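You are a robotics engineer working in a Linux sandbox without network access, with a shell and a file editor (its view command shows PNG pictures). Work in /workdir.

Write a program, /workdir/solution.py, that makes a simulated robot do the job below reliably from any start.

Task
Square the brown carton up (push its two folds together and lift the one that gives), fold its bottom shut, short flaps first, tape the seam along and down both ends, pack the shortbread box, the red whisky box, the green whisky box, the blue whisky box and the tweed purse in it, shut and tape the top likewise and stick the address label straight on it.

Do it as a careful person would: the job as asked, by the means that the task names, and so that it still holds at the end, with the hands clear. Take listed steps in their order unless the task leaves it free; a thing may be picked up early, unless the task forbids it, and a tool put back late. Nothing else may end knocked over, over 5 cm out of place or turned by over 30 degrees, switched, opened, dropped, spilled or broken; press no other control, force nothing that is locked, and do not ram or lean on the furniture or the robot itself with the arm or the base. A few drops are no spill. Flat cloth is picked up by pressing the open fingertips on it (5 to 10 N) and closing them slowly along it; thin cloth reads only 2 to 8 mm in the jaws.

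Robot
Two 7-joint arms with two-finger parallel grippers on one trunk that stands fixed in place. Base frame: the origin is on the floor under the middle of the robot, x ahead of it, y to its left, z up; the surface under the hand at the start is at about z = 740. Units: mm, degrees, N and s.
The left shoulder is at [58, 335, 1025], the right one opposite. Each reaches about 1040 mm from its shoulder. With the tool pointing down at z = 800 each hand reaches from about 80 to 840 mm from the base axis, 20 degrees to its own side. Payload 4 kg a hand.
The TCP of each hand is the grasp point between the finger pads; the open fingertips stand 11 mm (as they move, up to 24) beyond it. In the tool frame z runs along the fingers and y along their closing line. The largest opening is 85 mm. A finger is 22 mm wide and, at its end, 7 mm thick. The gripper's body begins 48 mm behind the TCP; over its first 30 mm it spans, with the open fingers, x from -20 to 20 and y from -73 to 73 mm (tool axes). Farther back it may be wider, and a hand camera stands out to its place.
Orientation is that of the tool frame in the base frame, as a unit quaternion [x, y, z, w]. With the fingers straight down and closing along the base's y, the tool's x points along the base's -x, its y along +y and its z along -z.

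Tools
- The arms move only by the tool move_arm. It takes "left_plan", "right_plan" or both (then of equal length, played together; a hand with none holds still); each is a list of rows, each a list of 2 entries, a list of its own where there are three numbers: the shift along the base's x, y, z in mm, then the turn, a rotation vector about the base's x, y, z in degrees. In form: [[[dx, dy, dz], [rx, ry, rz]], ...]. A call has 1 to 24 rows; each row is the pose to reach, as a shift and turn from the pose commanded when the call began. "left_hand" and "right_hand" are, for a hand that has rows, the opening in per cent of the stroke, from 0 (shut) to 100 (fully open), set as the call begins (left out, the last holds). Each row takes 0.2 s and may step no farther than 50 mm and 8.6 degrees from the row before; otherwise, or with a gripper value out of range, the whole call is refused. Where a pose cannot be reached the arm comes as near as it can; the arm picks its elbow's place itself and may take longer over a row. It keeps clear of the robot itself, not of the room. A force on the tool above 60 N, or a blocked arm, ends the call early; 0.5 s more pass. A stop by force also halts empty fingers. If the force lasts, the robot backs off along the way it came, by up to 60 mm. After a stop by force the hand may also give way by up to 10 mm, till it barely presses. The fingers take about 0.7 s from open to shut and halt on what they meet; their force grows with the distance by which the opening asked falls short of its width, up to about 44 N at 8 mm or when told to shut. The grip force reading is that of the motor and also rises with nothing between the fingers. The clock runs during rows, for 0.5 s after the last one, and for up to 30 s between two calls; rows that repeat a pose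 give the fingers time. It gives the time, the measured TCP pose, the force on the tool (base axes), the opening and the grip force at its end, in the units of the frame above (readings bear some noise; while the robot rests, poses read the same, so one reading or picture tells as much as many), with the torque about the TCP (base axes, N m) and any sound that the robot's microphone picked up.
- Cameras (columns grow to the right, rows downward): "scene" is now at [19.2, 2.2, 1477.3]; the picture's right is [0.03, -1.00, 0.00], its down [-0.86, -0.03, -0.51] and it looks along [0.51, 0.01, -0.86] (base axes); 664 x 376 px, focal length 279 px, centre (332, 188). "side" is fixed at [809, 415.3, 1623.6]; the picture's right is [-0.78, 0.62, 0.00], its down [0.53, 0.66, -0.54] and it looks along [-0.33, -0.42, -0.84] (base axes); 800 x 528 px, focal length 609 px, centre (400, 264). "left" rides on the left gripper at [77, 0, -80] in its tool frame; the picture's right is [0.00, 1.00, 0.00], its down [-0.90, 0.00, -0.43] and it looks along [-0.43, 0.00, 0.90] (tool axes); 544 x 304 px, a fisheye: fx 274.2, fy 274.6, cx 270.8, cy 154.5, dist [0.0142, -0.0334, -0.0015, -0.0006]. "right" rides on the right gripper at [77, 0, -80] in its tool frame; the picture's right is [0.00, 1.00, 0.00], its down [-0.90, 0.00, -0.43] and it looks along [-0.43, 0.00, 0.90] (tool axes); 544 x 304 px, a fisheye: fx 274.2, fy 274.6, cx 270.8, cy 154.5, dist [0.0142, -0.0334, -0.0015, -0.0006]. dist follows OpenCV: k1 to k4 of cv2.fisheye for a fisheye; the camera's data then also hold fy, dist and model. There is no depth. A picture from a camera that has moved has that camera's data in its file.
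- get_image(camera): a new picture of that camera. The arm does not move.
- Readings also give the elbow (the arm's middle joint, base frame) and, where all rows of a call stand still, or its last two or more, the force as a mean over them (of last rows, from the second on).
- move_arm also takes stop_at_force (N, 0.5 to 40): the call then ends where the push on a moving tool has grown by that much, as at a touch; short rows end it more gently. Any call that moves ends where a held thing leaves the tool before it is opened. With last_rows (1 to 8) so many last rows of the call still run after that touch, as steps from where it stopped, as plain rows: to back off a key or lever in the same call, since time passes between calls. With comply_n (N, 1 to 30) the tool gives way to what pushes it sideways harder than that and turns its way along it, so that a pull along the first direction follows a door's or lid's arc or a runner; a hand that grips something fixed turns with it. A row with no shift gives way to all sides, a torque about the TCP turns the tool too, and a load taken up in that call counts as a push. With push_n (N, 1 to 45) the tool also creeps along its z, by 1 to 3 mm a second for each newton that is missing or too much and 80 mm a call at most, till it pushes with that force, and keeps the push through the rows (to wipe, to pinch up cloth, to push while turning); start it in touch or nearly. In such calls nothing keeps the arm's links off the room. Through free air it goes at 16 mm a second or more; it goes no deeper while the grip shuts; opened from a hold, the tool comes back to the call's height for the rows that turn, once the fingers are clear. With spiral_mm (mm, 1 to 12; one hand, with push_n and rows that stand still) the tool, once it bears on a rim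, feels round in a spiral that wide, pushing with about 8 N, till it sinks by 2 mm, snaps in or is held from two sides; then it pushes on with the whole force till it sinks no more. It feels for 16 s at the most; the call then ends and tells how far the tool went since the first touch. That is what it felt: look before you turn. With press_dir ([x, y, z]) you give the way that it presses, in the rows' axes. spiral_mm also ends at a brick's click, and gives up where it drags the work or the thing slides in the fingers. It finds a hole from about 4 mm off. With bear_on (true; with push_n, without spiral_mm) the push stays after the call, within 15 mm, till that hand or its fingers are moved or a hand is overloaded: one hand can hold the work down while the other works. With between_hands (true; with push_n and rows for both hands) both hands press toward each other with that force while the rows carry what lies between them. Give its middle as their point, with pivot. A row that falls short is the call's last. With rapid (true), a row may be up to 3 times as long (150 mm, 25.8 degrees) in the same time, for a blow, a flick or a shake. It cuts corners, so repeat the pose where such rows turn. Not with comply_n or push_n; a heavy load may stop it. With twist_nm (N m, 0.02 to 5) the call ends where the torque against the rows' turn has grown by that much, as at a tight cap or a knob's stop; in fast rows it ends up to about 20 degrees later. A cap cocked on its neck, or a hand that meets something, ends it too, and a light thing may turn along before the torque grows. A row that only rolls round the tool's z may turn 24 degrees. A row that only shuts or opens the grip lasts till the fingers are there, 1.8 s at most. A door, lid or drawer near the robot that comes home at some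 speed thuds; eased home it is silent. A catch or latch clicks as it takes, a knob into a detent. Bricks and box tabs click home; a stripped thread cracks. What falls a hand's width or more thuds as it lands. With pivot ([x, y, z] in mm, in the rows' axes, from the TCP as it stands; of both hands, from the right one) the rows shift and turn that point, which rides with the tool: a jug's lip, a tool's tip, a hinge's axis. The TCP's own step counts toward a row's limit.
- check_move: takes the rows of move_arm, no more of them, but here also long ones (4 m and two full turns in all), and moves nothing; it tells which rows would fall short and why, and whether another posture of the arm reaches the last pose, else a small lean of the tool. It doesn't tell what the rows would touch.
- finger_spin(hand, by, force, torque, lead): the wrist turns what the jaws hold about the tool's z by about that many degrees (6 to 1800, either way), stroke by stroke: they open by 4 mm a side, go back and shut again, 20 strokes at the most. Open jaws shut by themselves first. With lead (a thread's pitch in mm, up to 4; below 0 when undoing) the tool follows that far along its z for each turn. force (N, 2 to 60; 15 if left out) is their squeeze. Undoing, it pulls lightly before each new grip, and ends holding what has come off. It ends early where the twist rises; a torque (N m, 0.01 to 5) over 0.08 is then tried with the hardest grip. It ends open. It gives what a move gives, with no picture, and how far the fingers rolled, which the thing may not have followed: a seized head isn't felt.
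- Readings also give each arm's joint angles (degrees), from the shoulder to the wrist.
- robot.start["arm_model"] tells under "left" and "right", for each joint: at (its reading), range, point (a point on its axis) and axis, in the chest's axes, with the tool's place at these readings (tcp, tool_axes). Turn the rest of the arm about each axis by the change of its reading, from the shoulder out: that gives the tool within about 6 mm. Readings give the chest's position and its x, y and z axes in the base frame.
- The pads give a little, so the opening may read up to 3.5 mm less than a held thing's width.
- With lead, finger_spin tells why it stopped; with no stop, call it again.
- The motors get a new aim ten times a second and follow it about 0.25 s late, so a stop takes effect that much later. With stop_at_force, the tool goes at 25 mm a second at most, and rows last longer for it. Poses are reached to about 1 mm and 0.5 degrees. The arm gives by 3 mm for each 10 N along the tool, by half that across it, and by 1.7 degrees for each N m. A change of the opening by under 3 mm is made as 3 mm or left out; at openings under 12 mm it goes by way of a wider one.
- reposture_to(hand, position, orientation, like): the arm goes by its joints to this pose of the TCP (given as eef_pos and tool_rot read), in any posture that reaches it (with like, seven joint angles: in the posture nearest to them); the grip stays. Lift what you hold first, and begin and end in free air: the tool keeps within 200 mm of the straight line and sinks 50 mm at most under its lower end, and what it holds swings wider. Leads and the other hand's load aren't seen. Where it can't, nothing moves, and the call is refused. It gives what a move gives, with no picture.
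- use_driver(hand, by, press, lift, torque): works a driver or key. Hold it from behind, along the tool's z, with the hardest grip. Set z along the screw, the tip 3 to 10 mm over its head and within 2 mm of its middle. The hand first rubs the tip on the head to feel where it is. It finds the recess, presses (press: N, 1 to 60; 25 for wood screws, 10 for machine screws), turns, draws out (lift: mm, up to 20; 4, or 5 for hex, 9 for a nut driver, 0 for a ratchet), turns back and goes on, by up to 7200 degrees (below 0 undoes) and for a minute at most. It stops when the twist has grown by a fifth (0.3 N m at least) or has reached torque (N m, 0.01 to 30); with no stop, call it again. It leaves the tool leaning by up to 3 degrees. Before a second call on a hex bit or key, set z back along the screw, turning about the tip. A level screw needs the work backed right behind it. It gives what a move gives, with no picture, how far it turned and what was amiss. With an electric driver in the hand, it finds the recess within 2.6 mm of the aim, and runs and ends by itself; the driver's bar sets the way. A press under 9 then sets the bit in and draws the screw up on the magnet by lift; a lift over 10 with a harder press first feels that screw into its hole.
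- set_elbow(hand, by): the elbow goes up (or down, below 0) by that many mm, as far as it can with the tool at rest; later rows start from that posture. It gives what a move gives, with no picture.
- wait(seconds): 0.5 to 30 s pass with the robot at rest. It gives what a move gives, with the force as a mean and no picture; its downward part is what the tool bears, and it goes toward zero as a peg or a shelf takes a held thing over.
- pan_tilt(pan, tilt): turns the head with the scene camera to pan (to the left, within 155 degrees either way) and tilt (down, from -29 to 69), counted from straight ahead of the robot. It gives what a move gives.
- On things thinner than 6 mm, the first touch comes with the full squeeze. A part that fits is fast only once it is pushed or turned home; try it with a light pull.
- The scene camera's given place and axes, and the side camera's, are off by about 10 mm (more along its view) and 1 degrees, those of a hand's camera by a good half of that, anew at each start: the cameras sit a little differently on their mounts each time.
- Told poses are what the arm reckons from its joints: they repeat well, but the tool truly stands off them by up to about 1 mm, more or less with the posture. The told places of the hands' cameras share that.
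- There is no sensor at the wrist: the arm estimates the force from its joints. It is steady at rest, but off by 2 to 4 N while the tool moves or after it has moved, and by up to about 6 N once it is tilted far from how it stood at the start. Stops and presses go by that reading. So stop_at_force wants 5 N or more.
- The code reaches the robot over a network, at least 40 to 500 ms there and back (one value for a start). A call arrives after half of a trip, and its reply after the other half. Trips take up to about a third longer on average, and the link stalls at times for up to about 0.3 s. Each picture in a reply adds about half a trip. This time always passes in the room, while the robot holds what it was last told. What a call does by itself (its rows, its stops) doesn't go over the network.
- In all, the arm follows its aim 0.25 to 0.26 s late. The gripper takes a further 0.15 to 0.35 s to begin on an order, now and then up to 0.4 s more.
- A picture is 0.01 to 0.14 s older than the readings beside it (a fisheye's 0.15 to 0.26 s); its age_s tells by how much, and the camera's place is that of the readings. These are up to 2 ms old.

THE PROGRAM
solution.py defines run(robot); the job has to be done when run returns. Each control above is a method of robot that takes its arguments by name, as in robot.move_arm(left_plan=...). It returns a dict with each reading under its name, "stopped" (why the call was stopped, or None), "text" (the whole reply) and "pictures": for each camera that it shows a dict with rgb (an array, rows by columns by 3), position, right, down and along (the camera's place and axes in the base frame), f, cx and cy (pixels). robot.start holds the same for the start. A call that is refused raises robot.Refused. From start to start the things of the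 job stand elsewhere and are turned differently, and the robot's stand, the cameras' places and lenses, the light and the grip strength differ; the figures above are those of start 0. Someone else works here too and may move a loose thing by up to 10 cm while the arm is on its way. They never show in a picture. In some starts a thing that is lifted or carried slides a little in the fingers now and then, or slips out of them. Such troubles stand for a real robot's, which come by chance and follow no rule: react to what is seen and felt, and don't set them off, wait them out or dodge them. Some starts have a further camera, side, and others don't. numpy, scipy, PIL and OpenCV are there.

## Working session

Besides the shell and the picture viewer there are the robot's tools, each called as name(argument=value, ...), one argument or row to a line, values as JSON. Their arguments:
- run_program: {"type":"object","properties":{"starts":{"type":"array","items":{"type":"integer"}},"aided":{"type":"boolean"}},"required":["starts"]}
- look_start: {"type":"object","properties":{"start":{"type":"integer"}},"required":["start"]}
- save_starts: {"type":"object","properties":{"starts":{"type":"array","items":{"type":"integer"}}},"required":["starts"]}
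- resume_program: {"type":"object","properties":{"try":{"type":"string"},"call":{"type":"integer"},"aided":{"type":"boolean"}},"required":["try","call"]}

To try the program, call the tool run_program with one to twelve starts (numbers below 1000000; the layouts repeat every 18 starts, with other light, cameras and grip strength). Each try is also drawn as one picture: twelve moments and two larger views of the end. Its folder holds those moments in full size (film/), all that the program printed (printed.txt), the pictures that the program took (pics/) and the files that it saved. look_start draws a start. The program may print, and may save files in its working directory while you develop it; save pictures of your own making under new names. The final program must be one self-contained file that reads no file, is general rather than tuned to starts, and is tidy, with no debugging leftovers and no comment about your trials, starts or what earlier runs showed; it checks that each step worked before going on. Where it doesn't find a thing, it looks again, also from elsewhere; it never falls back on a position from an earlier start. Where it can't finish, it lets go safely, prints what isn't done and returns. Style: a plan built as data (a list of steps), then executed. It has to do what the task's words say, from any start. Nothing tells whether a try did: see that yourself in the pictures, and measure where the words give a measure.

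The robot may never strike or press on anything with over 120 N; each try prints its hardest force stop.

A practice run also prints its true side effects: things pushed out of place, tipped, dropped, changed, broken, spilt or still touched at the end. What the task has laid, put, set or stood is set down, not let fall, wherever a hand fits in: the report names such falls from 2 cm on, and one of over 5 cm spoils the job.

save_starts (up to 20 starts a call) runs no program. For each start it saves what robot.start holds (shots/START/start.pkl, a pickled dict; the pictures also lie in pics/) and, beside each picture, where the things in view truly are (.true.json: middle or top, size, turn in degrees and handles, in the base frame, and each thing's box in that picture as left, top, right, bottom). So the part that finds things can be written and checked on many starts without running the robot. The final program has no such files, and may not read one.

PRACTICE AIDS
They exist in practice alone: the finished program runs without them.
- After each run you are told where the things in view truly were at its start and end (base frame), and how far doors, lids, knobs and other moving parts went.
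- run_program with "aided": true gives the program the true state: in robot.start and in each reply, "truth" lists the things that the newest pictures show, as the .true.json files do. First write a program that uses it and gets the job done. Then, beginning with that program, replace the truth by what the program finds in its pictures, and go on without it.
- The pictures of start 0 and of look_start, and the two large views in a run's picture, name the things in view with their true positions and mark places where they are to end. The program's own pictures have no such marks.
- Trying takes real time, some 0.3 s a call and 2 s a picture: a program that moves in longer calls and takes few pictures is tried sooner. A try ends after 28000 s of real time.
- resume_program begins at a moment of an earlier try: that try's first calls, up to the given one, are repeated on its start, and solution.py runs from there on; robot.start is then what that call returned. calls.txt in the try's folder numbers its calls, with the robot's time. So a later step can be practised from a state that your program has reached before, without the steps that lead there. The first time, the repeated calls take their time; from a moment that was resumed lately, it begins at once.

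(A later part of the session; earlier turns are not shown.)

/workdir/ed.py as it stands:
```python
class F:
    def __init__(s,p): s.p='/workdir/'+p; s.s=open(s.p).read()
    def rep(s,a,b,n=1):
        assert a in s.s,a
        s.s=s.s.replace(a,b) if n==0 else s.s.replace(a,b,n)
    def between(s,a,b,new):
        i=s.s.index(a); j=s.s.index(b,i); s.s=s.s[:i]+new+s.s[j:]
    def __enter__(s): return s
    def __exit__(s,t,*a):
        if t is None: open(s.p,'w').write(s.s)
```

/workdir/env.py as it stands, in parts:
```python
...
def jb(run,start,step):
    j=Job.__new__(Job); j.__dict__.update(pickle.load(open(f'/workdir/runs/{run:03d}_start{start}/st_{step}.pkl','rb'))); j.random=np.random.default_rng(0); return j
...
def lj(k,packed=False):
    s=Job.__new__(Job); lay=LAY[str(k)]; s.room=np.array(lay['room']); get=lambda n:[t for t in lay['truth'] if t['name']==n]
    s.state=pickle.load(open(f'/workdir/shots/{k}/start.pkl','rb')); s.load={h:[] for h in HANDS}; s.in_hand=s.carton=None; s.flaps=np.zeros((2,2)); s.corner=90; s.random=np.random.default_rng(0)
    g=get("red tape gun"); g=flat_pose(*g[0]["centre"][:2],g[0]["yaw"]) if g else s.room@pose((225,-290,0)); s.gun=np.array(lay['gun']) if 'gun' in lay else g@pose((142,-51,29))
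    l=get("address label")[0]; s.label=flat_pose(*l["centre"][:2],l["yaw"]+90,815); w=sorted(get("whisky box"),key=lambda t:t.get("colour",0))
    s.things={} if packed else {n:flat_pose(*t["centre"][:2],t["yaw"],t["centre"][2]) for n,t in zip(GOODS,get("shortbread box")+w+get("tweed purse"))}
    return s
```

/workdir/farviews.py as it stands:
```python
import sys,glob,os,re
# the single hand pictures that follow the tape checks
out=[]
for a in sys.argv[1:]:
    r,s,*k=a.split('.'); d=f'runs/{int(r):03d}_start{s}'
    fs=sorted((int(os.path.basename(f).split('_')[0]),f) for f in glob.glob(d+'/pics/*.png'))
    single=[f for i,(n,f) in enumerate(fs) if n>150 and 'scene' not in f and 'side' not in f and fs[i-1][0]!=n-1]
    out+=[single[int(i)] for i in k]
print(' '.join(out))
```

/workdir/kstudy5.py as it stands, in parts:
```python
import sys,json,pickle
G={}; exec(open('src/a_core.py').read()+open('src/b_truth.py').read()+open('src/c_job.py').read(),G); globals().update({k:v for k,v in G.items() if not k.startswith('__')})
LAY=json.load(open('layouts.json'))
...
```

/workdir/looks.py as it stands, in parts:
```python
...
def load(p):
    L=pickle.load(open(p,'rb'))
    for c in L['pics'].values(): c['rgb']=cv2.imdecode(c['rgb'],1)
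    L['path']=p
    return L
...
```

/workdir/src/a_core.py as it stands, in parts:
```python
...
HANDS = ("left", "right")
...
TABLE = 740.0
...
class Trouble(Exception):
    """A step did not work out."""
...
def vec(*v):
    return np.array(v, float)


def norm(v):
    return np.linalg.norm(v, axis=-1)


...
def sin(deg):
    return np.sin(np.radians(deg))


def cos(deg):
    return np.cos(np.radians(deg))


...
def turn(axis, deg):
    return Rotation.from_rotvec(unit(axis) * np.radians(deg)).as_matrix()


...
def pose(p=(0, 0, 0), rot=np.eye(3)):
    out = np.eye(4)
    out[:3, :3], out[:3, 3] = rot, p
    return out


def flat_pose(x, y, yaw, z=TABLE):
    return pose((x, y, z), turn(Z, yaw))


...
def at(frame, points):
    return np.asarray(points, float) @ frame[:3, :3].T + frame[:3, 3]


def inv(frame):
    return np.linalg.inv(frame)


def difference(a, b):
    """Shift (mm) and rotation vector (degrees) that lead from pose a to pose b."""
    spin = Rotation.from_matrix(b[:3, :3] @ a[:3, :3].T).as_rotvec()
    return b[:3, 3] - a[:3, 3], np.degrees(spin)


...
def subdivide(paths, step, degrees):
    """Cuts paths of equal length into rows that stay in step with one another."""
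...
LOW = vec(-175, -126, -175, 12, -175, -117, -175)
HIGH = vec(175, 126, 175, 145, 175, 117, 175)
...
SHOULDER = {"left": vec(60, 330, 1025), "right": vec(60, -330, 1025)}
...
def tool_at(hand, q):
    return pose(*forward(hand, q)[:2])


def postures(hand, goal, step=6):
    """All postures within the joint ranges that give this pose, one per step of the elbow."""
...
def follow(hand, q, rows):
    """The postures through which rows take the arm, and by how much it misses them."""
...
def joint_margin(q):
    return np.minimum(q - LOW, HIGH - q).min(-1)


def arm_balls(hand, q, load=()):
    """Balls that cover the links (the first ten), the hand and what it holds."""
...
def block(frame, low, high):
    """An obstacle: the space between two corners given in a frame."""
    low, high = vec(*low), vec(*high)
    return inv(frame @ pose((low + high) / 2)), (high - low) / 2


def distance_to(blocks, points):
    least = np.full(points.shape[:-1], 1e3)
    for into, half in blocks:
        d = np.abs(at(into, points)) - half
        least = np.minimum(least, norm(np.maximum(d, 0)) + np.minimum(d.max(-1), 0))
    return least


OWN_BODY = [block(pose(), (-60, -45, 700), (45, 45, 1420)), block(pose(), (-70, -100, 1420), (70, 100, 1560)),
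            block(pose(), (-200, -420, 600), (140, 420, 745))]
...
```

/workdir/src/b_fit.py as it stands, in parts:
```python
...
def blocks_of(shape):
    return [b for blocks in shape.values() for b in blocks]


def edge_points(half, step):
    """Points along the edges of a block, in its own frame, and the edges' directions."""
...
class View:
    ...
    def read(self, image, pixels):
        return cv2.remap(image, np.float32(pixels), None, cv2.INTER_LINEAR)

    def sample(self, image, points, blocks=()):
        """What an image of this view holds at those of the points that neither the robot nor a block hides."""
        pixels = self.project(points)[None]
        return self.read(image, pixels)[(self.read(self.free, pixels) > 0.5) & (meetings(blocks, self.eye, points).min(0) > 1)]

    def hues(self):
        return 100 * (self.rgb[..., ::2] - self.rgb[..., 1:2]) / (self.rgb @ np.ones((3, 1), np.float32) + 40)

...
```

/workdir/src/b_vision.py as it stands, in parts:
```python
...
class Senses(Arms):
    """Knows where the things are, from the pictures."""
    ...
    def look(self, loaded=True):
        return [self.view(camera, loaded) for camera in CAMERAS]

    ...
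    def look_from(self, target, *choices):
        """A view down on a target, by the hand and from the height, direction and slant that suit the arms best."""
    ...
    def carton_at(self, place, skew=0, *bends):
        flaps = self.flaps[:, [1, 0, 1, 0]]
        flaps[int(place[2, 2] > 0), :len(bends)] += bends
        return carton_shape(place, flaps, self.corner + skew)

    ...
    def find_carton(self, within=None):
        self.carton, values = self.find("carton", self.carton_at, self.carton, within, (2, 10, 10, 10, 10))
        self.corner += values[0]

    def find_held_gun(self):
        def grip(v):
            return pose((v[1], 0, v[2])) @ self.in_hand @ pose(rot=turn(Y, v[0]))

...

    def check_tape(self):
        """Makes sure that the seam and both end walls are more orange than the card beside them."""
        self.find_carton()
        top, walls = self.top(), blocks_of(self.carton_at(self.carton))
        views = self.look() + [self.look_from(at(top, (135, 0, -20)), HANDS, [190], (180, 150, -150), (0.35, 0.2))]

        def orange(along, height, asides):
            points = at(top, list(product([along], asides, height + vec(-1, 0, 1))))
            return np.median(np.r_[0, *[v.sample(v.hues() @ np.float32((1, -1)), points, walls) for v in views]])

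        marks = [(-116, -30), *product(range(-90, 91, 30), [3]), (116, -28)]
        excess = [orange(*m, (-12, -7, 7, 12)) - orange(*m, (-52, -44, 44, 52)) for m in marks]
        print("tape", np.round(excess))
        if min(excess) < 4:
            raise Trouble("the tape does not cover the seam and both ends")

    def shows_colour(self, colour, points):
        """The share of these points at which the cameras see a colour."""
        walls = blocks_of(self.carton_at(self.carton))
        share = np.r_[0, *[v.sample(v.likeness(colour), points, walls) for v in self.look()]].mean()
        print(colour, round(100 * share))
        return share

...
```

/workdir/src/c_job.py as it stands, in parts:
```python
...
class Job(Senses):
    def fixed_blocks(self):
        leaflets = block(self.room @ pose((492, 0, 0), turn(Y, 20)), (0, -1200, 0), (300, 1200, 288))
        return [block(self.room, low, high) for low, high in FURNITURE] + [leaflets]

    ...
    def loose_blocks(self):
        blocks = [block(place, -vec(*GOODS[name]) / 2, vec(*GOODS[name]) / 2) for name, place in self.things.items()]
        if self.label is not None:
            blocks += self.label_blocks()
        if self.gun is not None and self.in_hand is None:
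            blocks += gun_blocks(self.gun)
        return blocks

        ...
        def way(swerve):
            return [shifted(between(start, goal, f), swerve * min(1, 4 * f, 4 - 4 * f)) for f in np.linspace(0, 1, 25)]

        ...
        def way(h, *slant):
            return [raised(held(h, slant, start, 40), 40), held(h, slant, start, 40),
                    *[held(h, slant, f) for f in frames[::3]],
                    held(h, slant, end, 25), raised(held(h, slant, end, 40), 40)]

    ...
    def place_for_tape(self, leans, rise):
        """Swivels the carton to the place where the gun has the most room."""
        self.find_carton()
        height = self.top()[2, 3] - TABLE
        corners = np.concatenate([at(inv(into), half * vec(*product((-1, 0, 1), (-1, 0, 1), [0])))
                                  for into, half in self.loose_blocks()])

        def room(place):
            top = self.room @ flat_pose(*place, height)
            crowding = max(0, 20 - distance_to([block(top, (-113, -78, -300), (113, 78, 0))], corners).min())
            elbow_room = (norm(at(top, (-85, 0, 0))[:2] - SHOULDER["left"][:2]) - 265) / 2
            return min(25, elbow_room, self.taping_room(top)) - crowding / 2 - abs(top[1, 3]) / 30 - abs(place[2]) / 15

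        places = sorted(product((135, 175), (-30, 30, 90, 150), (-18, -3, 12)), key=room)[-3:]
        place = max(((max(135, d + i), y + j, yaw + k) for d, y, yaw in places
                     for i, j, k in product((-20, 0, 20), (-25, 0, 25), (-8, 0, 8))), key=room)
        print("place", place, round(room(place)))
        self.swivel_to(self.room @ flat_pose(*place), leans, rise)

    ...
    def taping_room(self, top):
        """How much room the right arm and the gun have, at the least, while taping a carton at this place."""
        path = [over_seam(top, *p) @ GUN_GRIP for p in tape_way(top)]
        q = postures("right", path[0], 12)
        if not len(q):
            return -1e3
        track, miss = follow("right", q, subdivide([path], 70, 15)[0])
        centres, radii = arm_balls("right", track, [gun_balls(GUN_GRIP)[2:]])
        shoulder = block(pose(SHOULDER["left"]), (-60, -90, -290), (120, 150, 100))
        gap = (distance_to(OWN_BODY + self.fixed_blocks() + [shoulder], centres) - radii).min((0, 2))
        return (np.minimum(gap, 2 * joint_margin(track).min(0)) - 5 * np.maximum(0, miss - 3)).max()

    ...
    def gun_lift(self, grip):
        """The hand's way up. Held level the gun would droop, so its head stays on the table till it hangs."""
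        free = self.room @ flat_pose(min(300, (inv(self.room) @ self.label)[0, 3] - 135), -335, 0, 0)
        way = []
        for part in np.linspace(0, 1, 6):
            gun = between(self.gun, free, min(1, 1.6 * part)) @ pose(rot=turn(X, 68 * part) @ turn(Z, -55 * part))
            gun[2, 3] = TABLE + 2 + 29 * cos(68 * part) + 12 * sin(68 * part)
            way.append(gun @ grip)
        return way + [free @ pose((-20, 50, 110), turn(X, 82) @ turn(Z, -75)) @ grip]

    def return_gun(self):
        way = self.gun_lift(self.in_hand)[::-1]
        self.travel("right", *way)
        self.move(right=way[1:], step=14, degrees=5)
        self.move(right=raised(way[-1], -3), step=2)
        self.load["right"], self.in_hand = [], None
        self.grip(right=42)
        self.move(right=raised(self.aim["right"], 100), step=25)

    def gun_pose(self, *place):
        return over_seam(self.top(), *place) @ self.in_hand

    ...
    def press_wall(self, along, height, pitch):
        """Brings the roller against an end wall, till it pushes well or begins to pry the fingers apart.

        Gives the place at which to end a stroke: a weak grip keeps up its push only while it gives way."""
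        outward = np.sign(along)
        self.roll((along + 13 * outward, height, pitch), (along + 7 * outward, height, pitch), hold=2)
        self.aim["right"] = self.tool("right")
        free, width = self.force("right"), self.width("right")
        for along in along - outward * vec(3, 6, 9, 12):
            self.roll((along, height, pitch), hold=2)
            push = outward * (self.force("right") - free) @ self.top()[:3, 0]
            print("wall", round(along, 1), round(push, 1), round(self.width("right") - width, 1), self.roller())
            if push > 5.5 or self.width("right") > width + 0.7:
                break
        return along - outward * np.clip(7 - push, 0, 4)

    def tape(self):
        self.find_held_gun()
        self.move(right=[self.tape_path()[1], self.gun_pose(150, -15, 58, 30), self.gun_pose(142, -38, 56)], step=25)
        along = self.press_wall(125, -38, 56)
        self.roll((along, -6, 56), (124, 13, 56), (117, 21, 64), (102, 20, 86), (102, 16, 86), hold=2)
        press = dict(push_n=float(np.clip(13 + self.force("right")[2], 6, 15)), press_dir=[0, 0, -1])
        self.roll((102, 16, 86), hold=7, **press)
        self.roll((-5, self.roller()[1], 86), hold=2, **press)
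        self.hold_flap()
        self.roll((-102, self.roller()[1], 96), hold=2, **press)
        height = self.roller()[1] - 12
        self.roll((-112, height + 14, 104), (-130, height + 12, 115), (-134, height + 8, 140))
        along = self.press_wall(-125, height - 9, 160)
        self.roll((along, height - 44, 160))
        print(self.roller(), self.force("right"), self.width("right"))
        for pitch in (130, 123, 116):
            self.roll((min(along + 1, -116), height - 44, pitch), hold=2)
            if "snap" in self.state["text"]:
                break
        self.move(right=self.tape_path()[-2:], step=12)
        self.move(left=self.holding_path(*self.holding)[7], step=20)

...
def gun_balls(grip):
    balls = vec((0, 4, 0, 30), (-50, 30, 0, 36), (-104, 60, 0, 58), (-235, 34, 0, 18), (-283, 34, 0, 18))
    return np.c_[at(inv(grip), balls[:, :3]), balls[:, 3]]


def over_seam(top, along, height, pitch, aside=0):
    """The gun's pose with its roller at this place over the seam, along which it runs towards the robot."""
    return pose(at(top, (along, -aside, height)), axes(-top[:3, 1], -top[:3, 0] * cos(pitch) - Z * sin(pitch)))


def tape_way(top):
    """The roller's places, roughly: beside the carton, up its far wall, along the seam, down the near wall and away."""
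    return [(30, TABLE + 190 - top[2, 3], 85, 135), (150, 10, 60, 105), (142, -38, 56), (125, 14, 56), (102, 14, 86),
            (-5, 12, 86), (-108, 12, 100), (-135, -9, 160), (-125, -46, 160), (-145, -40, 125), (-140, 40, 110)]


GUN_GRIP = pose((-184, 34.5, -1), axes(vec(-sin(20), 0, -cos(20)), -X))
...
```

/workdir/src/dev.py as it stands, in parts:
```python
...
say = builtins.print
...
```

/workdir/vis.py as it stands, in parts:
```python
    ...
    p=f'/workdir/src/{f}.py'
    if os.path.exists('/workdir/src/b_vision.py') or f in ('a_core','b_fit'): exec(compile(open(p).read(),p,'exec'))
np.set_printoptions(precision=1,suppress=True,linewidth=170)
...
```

```bash
cd /workdir && python - <<'E'
from ed import F
with F('src/c_job.py') as f:
    f.between('        for part in np.linspace(0, 1, 6):','    def return_gun','''        for part, roll, swing in ((0, 0, 0), (0.4, 14, 10), (0.8, 30, 23), (1, 48, 38), (1, 60, 56)):
            gun = between(self.gun, free, part) @ pose(rot=turn(X, roll) @ turn(Z, -swing))
            gun[2, 3] = TABLE + 2 + 29 * cos(roll) + 12 * sin(roll)
            way.append(gun @ grip)
        return way + [free @ pose((-20, 50, 110), turn(X, 74) @ turn(Z, -72)) @ grip]

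''')
    f.rep('''    return [(30, TABLE + 190 - top[2, 3], 85, 135), (150, 10, 60, 105), (142, -38, 56), (125, 14, 56), (102, 14, 86),
''','''    table = TABLE - top[2, 3]
    return [(30, table + 165, 85, 135), (145, table + 140, 62, 115), (142, -38, 56), (125, 14, 56), (102, 14, 86),
''')
    f.rep('self.gun_pose(150, -15, 58, 30), self.gun_pose(142, -38, 56)], step=25)','self.gun_pose(148, -25, 58, 40), self.gun_pose(142, -38, 56)], step=25)')
E
python mk.py; cat > k9.py <<'E'
exec(open('env.py').read()); import sys
print=lambda *a,**k:OUTS.append(a)
Job.find_carton=lambda s:None; Job.swivel_to=lambda *a:None
for k in map(int,sys.argv[1:]):
    for packed in (0,1):
        OUTS=[]; j=lj(k,packed); j.carton=flat_pose(450,0,0,TABLE+50.5+75*(1-packed)); j.place_for_tape(0,0)
        top=j.room@flat_pose(*OUTS[0][1],j.top()[2,3]-TABLE)
        path=[over_seam(top,*p)@GUN_GRIP for p in tape_way(top)]; q=postures('right',path[0],12); rows=subdivide([path],70,15)[0]
        idx=np.cumsum([0]+[len(subdivide([path[i:i+2]],70,15)[0]) for i in range(len(path)-1)])
        track,miss=follow('right',q,rows); c,r=arm_balls('right',track,[gun_balls(GUN_GRIP)[2:]])
        B=j.fixed_blocks()+OWN_BODY+[block(pose(SHOULDER["left"]),(-60,-90,-290),(120,150,100))]
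        D=np.array([distance_to([b],c)-r for b in B]); J=np.minimum(track-LOW,HIGH-track)
        i=(np.minimum(D.min((0,1,3)),2*J.min((0,2)))-5*np.maximum(0,miss-3)).argmax(); D=D[:,:,i]; J=J[:,i]
        w=lambda t:round(float(np.interp(t,idx,range(len(idx)))),1)
        say(k,packed,OUTS[0][1:],[f'b{b}:{D[b].min():.0f}@{w(np.unravel_index(D[b].argmin(),D[b].shape)[0])}/{D[b].argmin()%D.shape[2]}' for b in range(len(B)) if D[b].min()<14],[f'j{a+1}:{J[:,a].min():.0f}@{w(J[:,a].argmin())}' for a in range(7) if J[:,a].min()<8],round(miss[i]))
E
export OMP_NUM_THREADS=1; (python k9.py 0 1 5 > /tmp/a.txt & python k9.py 10 15 2 > /tmp/b.txt; wait); cat /tmp/a.txt /tmp/b.txt
```

```text
0 0 ((155, 65, 20), 3) ['b10:5@1.0/8'] ['j4:2@7.0'] 0
0 1 ((195, 175, -3), 9) ['b3:12@1.3/24'] ['j4:7@7.0'] 0
1 0 ((155, -5, 20), -4) ['b10:5@1.0/8'] ['j4:-1@7.0'] 0
1 1 ((175, 175, 4), 17) [] [] 0
5 0 ((155, -5, 20), 1) ['b10:5@1.0/8'] ['j4:2@7.0'] 0
5 1 ((155, 150, 12), 18) [] [] 0
10 0 ((175, 65, 12), -5) ['b11:1@7.0/15'] ['j4:1@7.0'] 0
10 1 ((195, 65, 5), -4) ['b3:3@1.3/24', 'b11:1@7.0/15'] ['j4:6@7.0'] 0
15 0 ((175, 65, 12), 7) [] ['j4:4@7.0'] 1
15 1 ((155, 150, 12), 20) [] [] 1
2 0 ((155, 55, 5), 11) [] [] 1
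2 1 ((135, 55, 5), 18) [] [] 1
```

```bash
cd /workdir && python - <<'E'
from ed import F
with F('src/c_job.py') as f:
    f.rep('(145, table + 140, 62, 115), (142, -38, 56)','(138, table + 135, 72, 112), (140, -38, 56)')
    f.rep('self.gun_pose(148, -25, 58, 40), self.gun_pose(142, -38, 56)], step=25)','self.gun_pose(146, -30, 62, 50), self.gun_pose(140, -38, 56)], step=25)')
    f.rep('(along + 13 * outward, height, pitch), (along + 7 * outward, height, pitch)','(along + 9 * outward, height, pitch), (along + 4 * outward, height, pitch)')
    f.rep('(-135, -9, 160), (-125, -46, 160), (-145, -40, 125)','(-134, -9, 158), (-122, -46, 158), (-142, -40, 120)')
    f.rep('height - 9, 160)','height - 9, 158)'); f.rep('height - 44, 160)','height - 44, 158)')
    f.rep('2 * joint_margin(track).min(0))','4 * joint_margin(track).min(0) - 10)')
E
sed -i 's/2\*J.min((0,2)))/4*J.min((0,2))-10)/' k9.py; python mk.py; export OMP_NUM_THREADS=1; (python k9.py 0 1 5 > /tmp/a.txt & python k9.py 10 15 2 > /tmp/b.txt; wait); cat /tmp/a.txt /tmp/b.txt; (D=/tmp/mockA python mock.py 0 1 7 > /tmp/mA.txt & D=/tmp/mockB python mock.py 5 10 13 > /tmp/mB.txt; wait); cat /tmp/mA.txt /tmp/mB.txt | grep -oE "^[0-9]+ |tape.[:{][^}]*}" | tr '\n' ' '
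```

```text
0 0 ((155, -55, 20), 8) [] ['j4:6@7.0'] 0
0 1 ((195, 175, 4), 17) [] [] 0
1 0 ((195, 115, 12), 4) [] ['j4:6@7.0'] 0
1 1 ((175, 150, 5), 20) [] [] 0
5 0 ((175, 125, 12), 6) [] [] 1
5 1 ((175, 125, 4), 20) [] [] 0
10 0 ((195, 90, 12), 3) ['b3:9@2.0/24'] ['j4:7@7.0'] 0
10 1 ((195, 65, 5), 0) ['b11:6@7.0/15'] ['j4:6@7.0'] 0
15 0 ((155, 65, 20), 21) [] [] 0
15 1 ((175, 55, 12), 23) [] [] 0
2 0 ((135, 55, 5), 18) [] [] 0
2 1 ((135, 55, 5), 18) [] [] 1
0  tape1{roomr=12@-215b1/8} 1  tape1{roomr=8@457b2/26} 7  5  10  tape1{roomr=5@457b2/26} tape2{roomr=1@457b9/8} 13  
```

```bash
cd /workdir && sed -n 1,30p vis.py | cut -c1-220; python - <<'E'
from ed import F
with F('src/c_job.py') as f:
    f.rep('''np.concatenate([at(inv(into), half * vec(*product((-1, 0, 1), (-1, 0, 1), [0])))
                                  for into, half in self.loose_blocks()])''','''np.concatenate([at(inv(into), edge_points(half, 15)[0]) for into, half in self.loose_blocks()])''')
    f.rep('- crowding / 2 -','- crowding ** 2 / 15 -')
with F('src/b_vision.py') as f:
    f.between('    def check_tape(self):','    def shows_colour','''    def tape_shown(self, views, along, height):
        """By how much the carton is more orange on the seam's line than beside it; nan if no view shows it."""
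        walls, excess = blocks_of(self.carton_at(self.carton)), [np.nan]
        for view in views:
            on, beside = (view.sample(view.hues() @ np.float32((1, -1)), at(self.top(), list(product(
                [along], np.r_[asides, -asides], height + vec(-3, 0, 3)))), walls) for asides in (vec(6, 10, 14), vec(34, 39, 44)))
            if min(len(on), len(beside)) > 5:
                excess.append(np.median(on) - np.median(beside))
        return np.fmax.reduce(excess)

    def check_tape(self):
        self.find_carton()
        self.grip(left=85, right=85)
        views = self.look() + [self.look_from(at(self.top(), (135, 0, -20)), HANDS, [190], (180, 150, -150), (0.35, 0.2))]
        marks = [*product([-116], (-42, -30, -18)), *product(range(-96, 97, 16), [5]), *product([116], (-18, -32))]
        excess = [self.tape_shown(views, *mark) for mark in marks]
        print("tape", np.round(excess))
        if (vec(*excess) < 2.3).any():
            raise Trouble("the tape does not cover the seam and both ends")

''')
E
python mk.py
```

```text
# offline vision helpers
import os,sys,json,time
os.environ['OMP_NUM_THREADS']=os.environ['OPENBLAS_NUM_THREADS']='1'
from looks import *
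for f in ('a_core','b_fit','b_vision','c_job'):
    p=f'/workdir/src/{f}.py'
    if os.path.exists('/workdir/src/b_vision.py') or f in ('a_core','b_fit'): exec(compile(open(p).read(),p,'exec'))
np.set_printoptions(precision=1,suppress=True,linewidth=170)
RUNS=['054_start10','054_start4']+[f'055_start{k}' for k in (3,19,22,24,25,26,29,32)]
def ints(v): return ','.join(str(int(round(x))) for x in v)
def truth(L,n): return [t for t in L['truth'] if t['name']==n]
def draw(view,shapes,others=[],scale=1,reach=3,step=12):
    im=np.uint8(255*np.clip(view.rgb/255,0,1)**0.7); im=cv2.resize(im,None,fx=scale,fy=scale,interpolation=cv2.INTER_CUBIC)
    for shape in shapes:
        i,l,p,o,c=view.outline(shape,others,step)
        if not len(i): continue
        px,n,cl=view.edges(p,o,c,reach)
        for a,b,q in zip(view.project(p),px,cl):
            A=tuple(int(v) for v in ((a+.5)*scale-.5)*16); B=tuple(int(v) for v in ((b+.5)*scale-.5)*16)
            if q>0.08: cv2.line(im,A,B,(255,255,0),1,cv2.LINE_AA,4)
            cv2.circle(im,A,14,(0,255,255) if q>0.08 else (255,0,255),-1,cv2.LINE_AA,4)
    return im

class Replay:
    """Feeds recorded looks to Senses."""
    class Refused(Exception): pass
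    def __init__(s,L): s.L=L; s.start=L['state']
    def get_image(s,camera): return {'pictures':s.L['pics']}
    def pan_tilt(s,**k): pass
LAY=json.load(open('/workdir/layouts.json'))
```

```bash
cd /workdir && cat >> env.py <<'E'
MOCK=True
class Rep:
    def __init__(s,pics): s.pics=pics; s.n=0
    def get_image(s,camera): return {'pictures':s.pics}
def looks(run,start,tag=None):
    for p in sorted(glob.glob(f'/workdir/runs/{run:03d}_start{start}/look_*.pkl')):
        L=pickle.load(open(p,'rb')); L['n']=int(p[-8:-4]); L['dir']=os.path.dirname(p)
        if tag is None or L['tag'][-1]==tag or L['n']==tag: yield L
def at_look(L):
    j=Job.__new__(Job); j.__dict__.update(L['job']); j.state=L['state']; j.random=np.random.default_rng(0)
    j.robot=Rep({c:{**p,'rgb':cv2.imdecode(p['rgb'],-1)} for c,p in L['pics'].items()}); return j
Senses.look=_look
def pic(f): return {**json.load(open(f[:-4]+'.json')),'rgb':cv2.imread(f)[...,::-1]}
E
cat > tapetest.py <<'E'
exec(open('env.py').read()); import sys,subprocess
for a in sys.argv[1:]:
    r,s=map(int,a.split('.'))
    for k,L in enumerate(looks(r,s,'check_tape')):
        j=at_look(L); views=j.look(); f=subprocess.getoutput(f'python farviews.py {r}.{s}.{k}'); h='left' if 'left' in f else 'right'
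        line=[l for l in open(L['dir']+'/log.txt').read().split(f"\n{L['n']+1} ")[1].split('\n--')[0].split('\n==')[0].split('\n') if ' q ' in l]
        P=pic(f); j.state=dict(j.state)
        for l in line:
            st={hh+'_joint angles':eval(q) for hh,q in zip(HANDS,l.split(' q ')[1].split())}
            if norm(at(tool_at(h,vec(*st[h+'_joint angles'])),(77,0,-80))-P['position'])<25: j.state.update(st)
        j.robot.pics[h]=P; views.append(j.view(h))
        say(a,k,*[' '.join(f'{j.tape_shown(views,*m):.0f}' for m in ms)+' |' for ms in (product([-116],(-54,-48,-42,-36,-30,-24,-18,-12)),product(range(-96,97,16),[5]),product([116],(-12,-18,-25,-32,-40)))])
E
python tapetest.py 61.0 62.1 62.3 62.5 62.6 62.7
```

```text
61.0 0 10 15 17 18 18 18 18 19 | 21 21 21 21 21 21 21 21 22 22 22 22 23 | nan nan 7 6 6 |
61.0 1 11 11 11 11 12 12 13 14 | 20 20 20 21 21 21 21 21 22 22 21 22 23 | 22 7 6 6 8 |
62.1 0 6 11 14 15 16 16 16 16 | 21 21 21 21 21 21 21 21 21 22 21 22 22 | 19 9 8 6 6 |
62.1 1 12 13 15 15 16 16 16 15 | 19 20 19 20 21 21 20 21 21 22 21 21 23 | 21 12 12 11 11 |
62.3 0 15 20 22 22 23 23 22 23 | 22 22 22 22 22 22 22 22 23 22 23 22 24 | nan nan 6 6 6 |
62.3 1 17 18 18 19 20 20 21 21 | 21 21 22 22 22 22 22 22 22 23 23 22 24 | nan nan nan nan nan |
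62.3 2 17 18 18 19 20 21 21 22 | 21 21 22 22 22 22 22 22 22 23 23 23 23 | nan nan nan nan nan |
62.3 3 17 18 19 20 20 21 21 23 | 21 21 22 22 22 22 22 22 22 23 23 23 23 | nan nan nan nan nan |
62.3 4 18 18 18 19 20 21 21 23 | 21 22 22 22 22 22 22 22 22 22 23 23 24 | nan nan nan 12 13 |
62.5 0 -0 -0 0 0 0 0 0 1 | 20 20 20 21 20 20 20 21 21 21 21 22 23 | nan nan 5 4 4 |
62.5 1 -0 -0 -0 -0 0 1 6 16 | 20 20 20 20 21 20 20 21 21 22 21 22 22 | nan nan nan nan nan |
62.5 2 13 19 21 21 20 21 21 21 | 19 20 20 20 20 20 20 21 21 21 21 21 22 | 5 4 4 3 3 |
62.5 3 14 19 21 21 21 21 21 20 | 19 20 20 20 20 20 21 21 21 21 21 21 22 | 5 4 3 3 3 |
62.6 0 13 18 18 18 18 19 19 19 | 21 21 22 22 21 21 21 21 22 22 22 22 24 | nan nan nan nan nan |
62.6 1 12 13 14 14 15 15 15 25 | 20 20 21 21 21 21 21 21 22 22 22 22 23 | nan 10 10 9 9 |
62.7 0 9 14 17 18 18 17 18 19 | 22 21 21 22 22 22 22 21 22 23 22 22 24 | 9 8 7 7 7 |
62.7 1 16 13 8 3 1 2 7 14 | 21 21 21 22 22 22 22 22 22 22 22 22 23 | 10 10 9 10 13 |
```

```bash
cd /workdir && python - <<'E'
from ed import F
with F('src/b_vision.py') as f:
    f.rep('if (vec(*excess) < 2.3).any():','if any(e < (1.8 if along > 110 else 5) for e, (along, _) in zip(excess, marks)):  # the far wall is in shade')
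E
python mk.py
python - <<'E'
exec(open('env.py').read())
for s in (2,8):
    for L in looks(62,s):
        if L['job']['in_hand'] is not None: j=at_look(L); j.find_held_gun(); say(s,L['n'],L['tag'],difference(GUN_GRIP,j.in_hand)); break
E
```

```text
held [-0.4  0.   0. ] 3
held [-13.7  -6.4   0. ] 6
held [ -0.2 -19.9   0. ] 1
held [-31.5  -9.1   0.2] 19
held [-48.8 -14.5  -0.7] 53
2 190 ['find', 'find'] (array([-14.5,   0. ,  -0.7]), array([  0. , -48.8,   0. ]))
held [-18.3  -4.8   2. ] 62
held [-19.6  -5.8   3.6] 78
8 195 ['find', 'find'] (array([-5.8,  0. ,  3.6]), array([  0. , -19.6,   0. ]))
```

```bash
cd /workdir && wc -l src/*.py && ls runs | tail -20
```

```text
  443 src/a_core.py
  248 src/b_fit.py
  124 src/b_truth.py
  266 src/b_vision.py
  704 src/c_job.py
  162 src/dev.py
 1947 total
055_start22
055_start24
055_start25
055_start26
055_start29
055_start3
055_start32
056_start24
057_start24
058_start24
059_start24
061_start0
062_start1
062_start2
062_start3
062_start4
062_start5
062_start6
062_start7
062_start8
```

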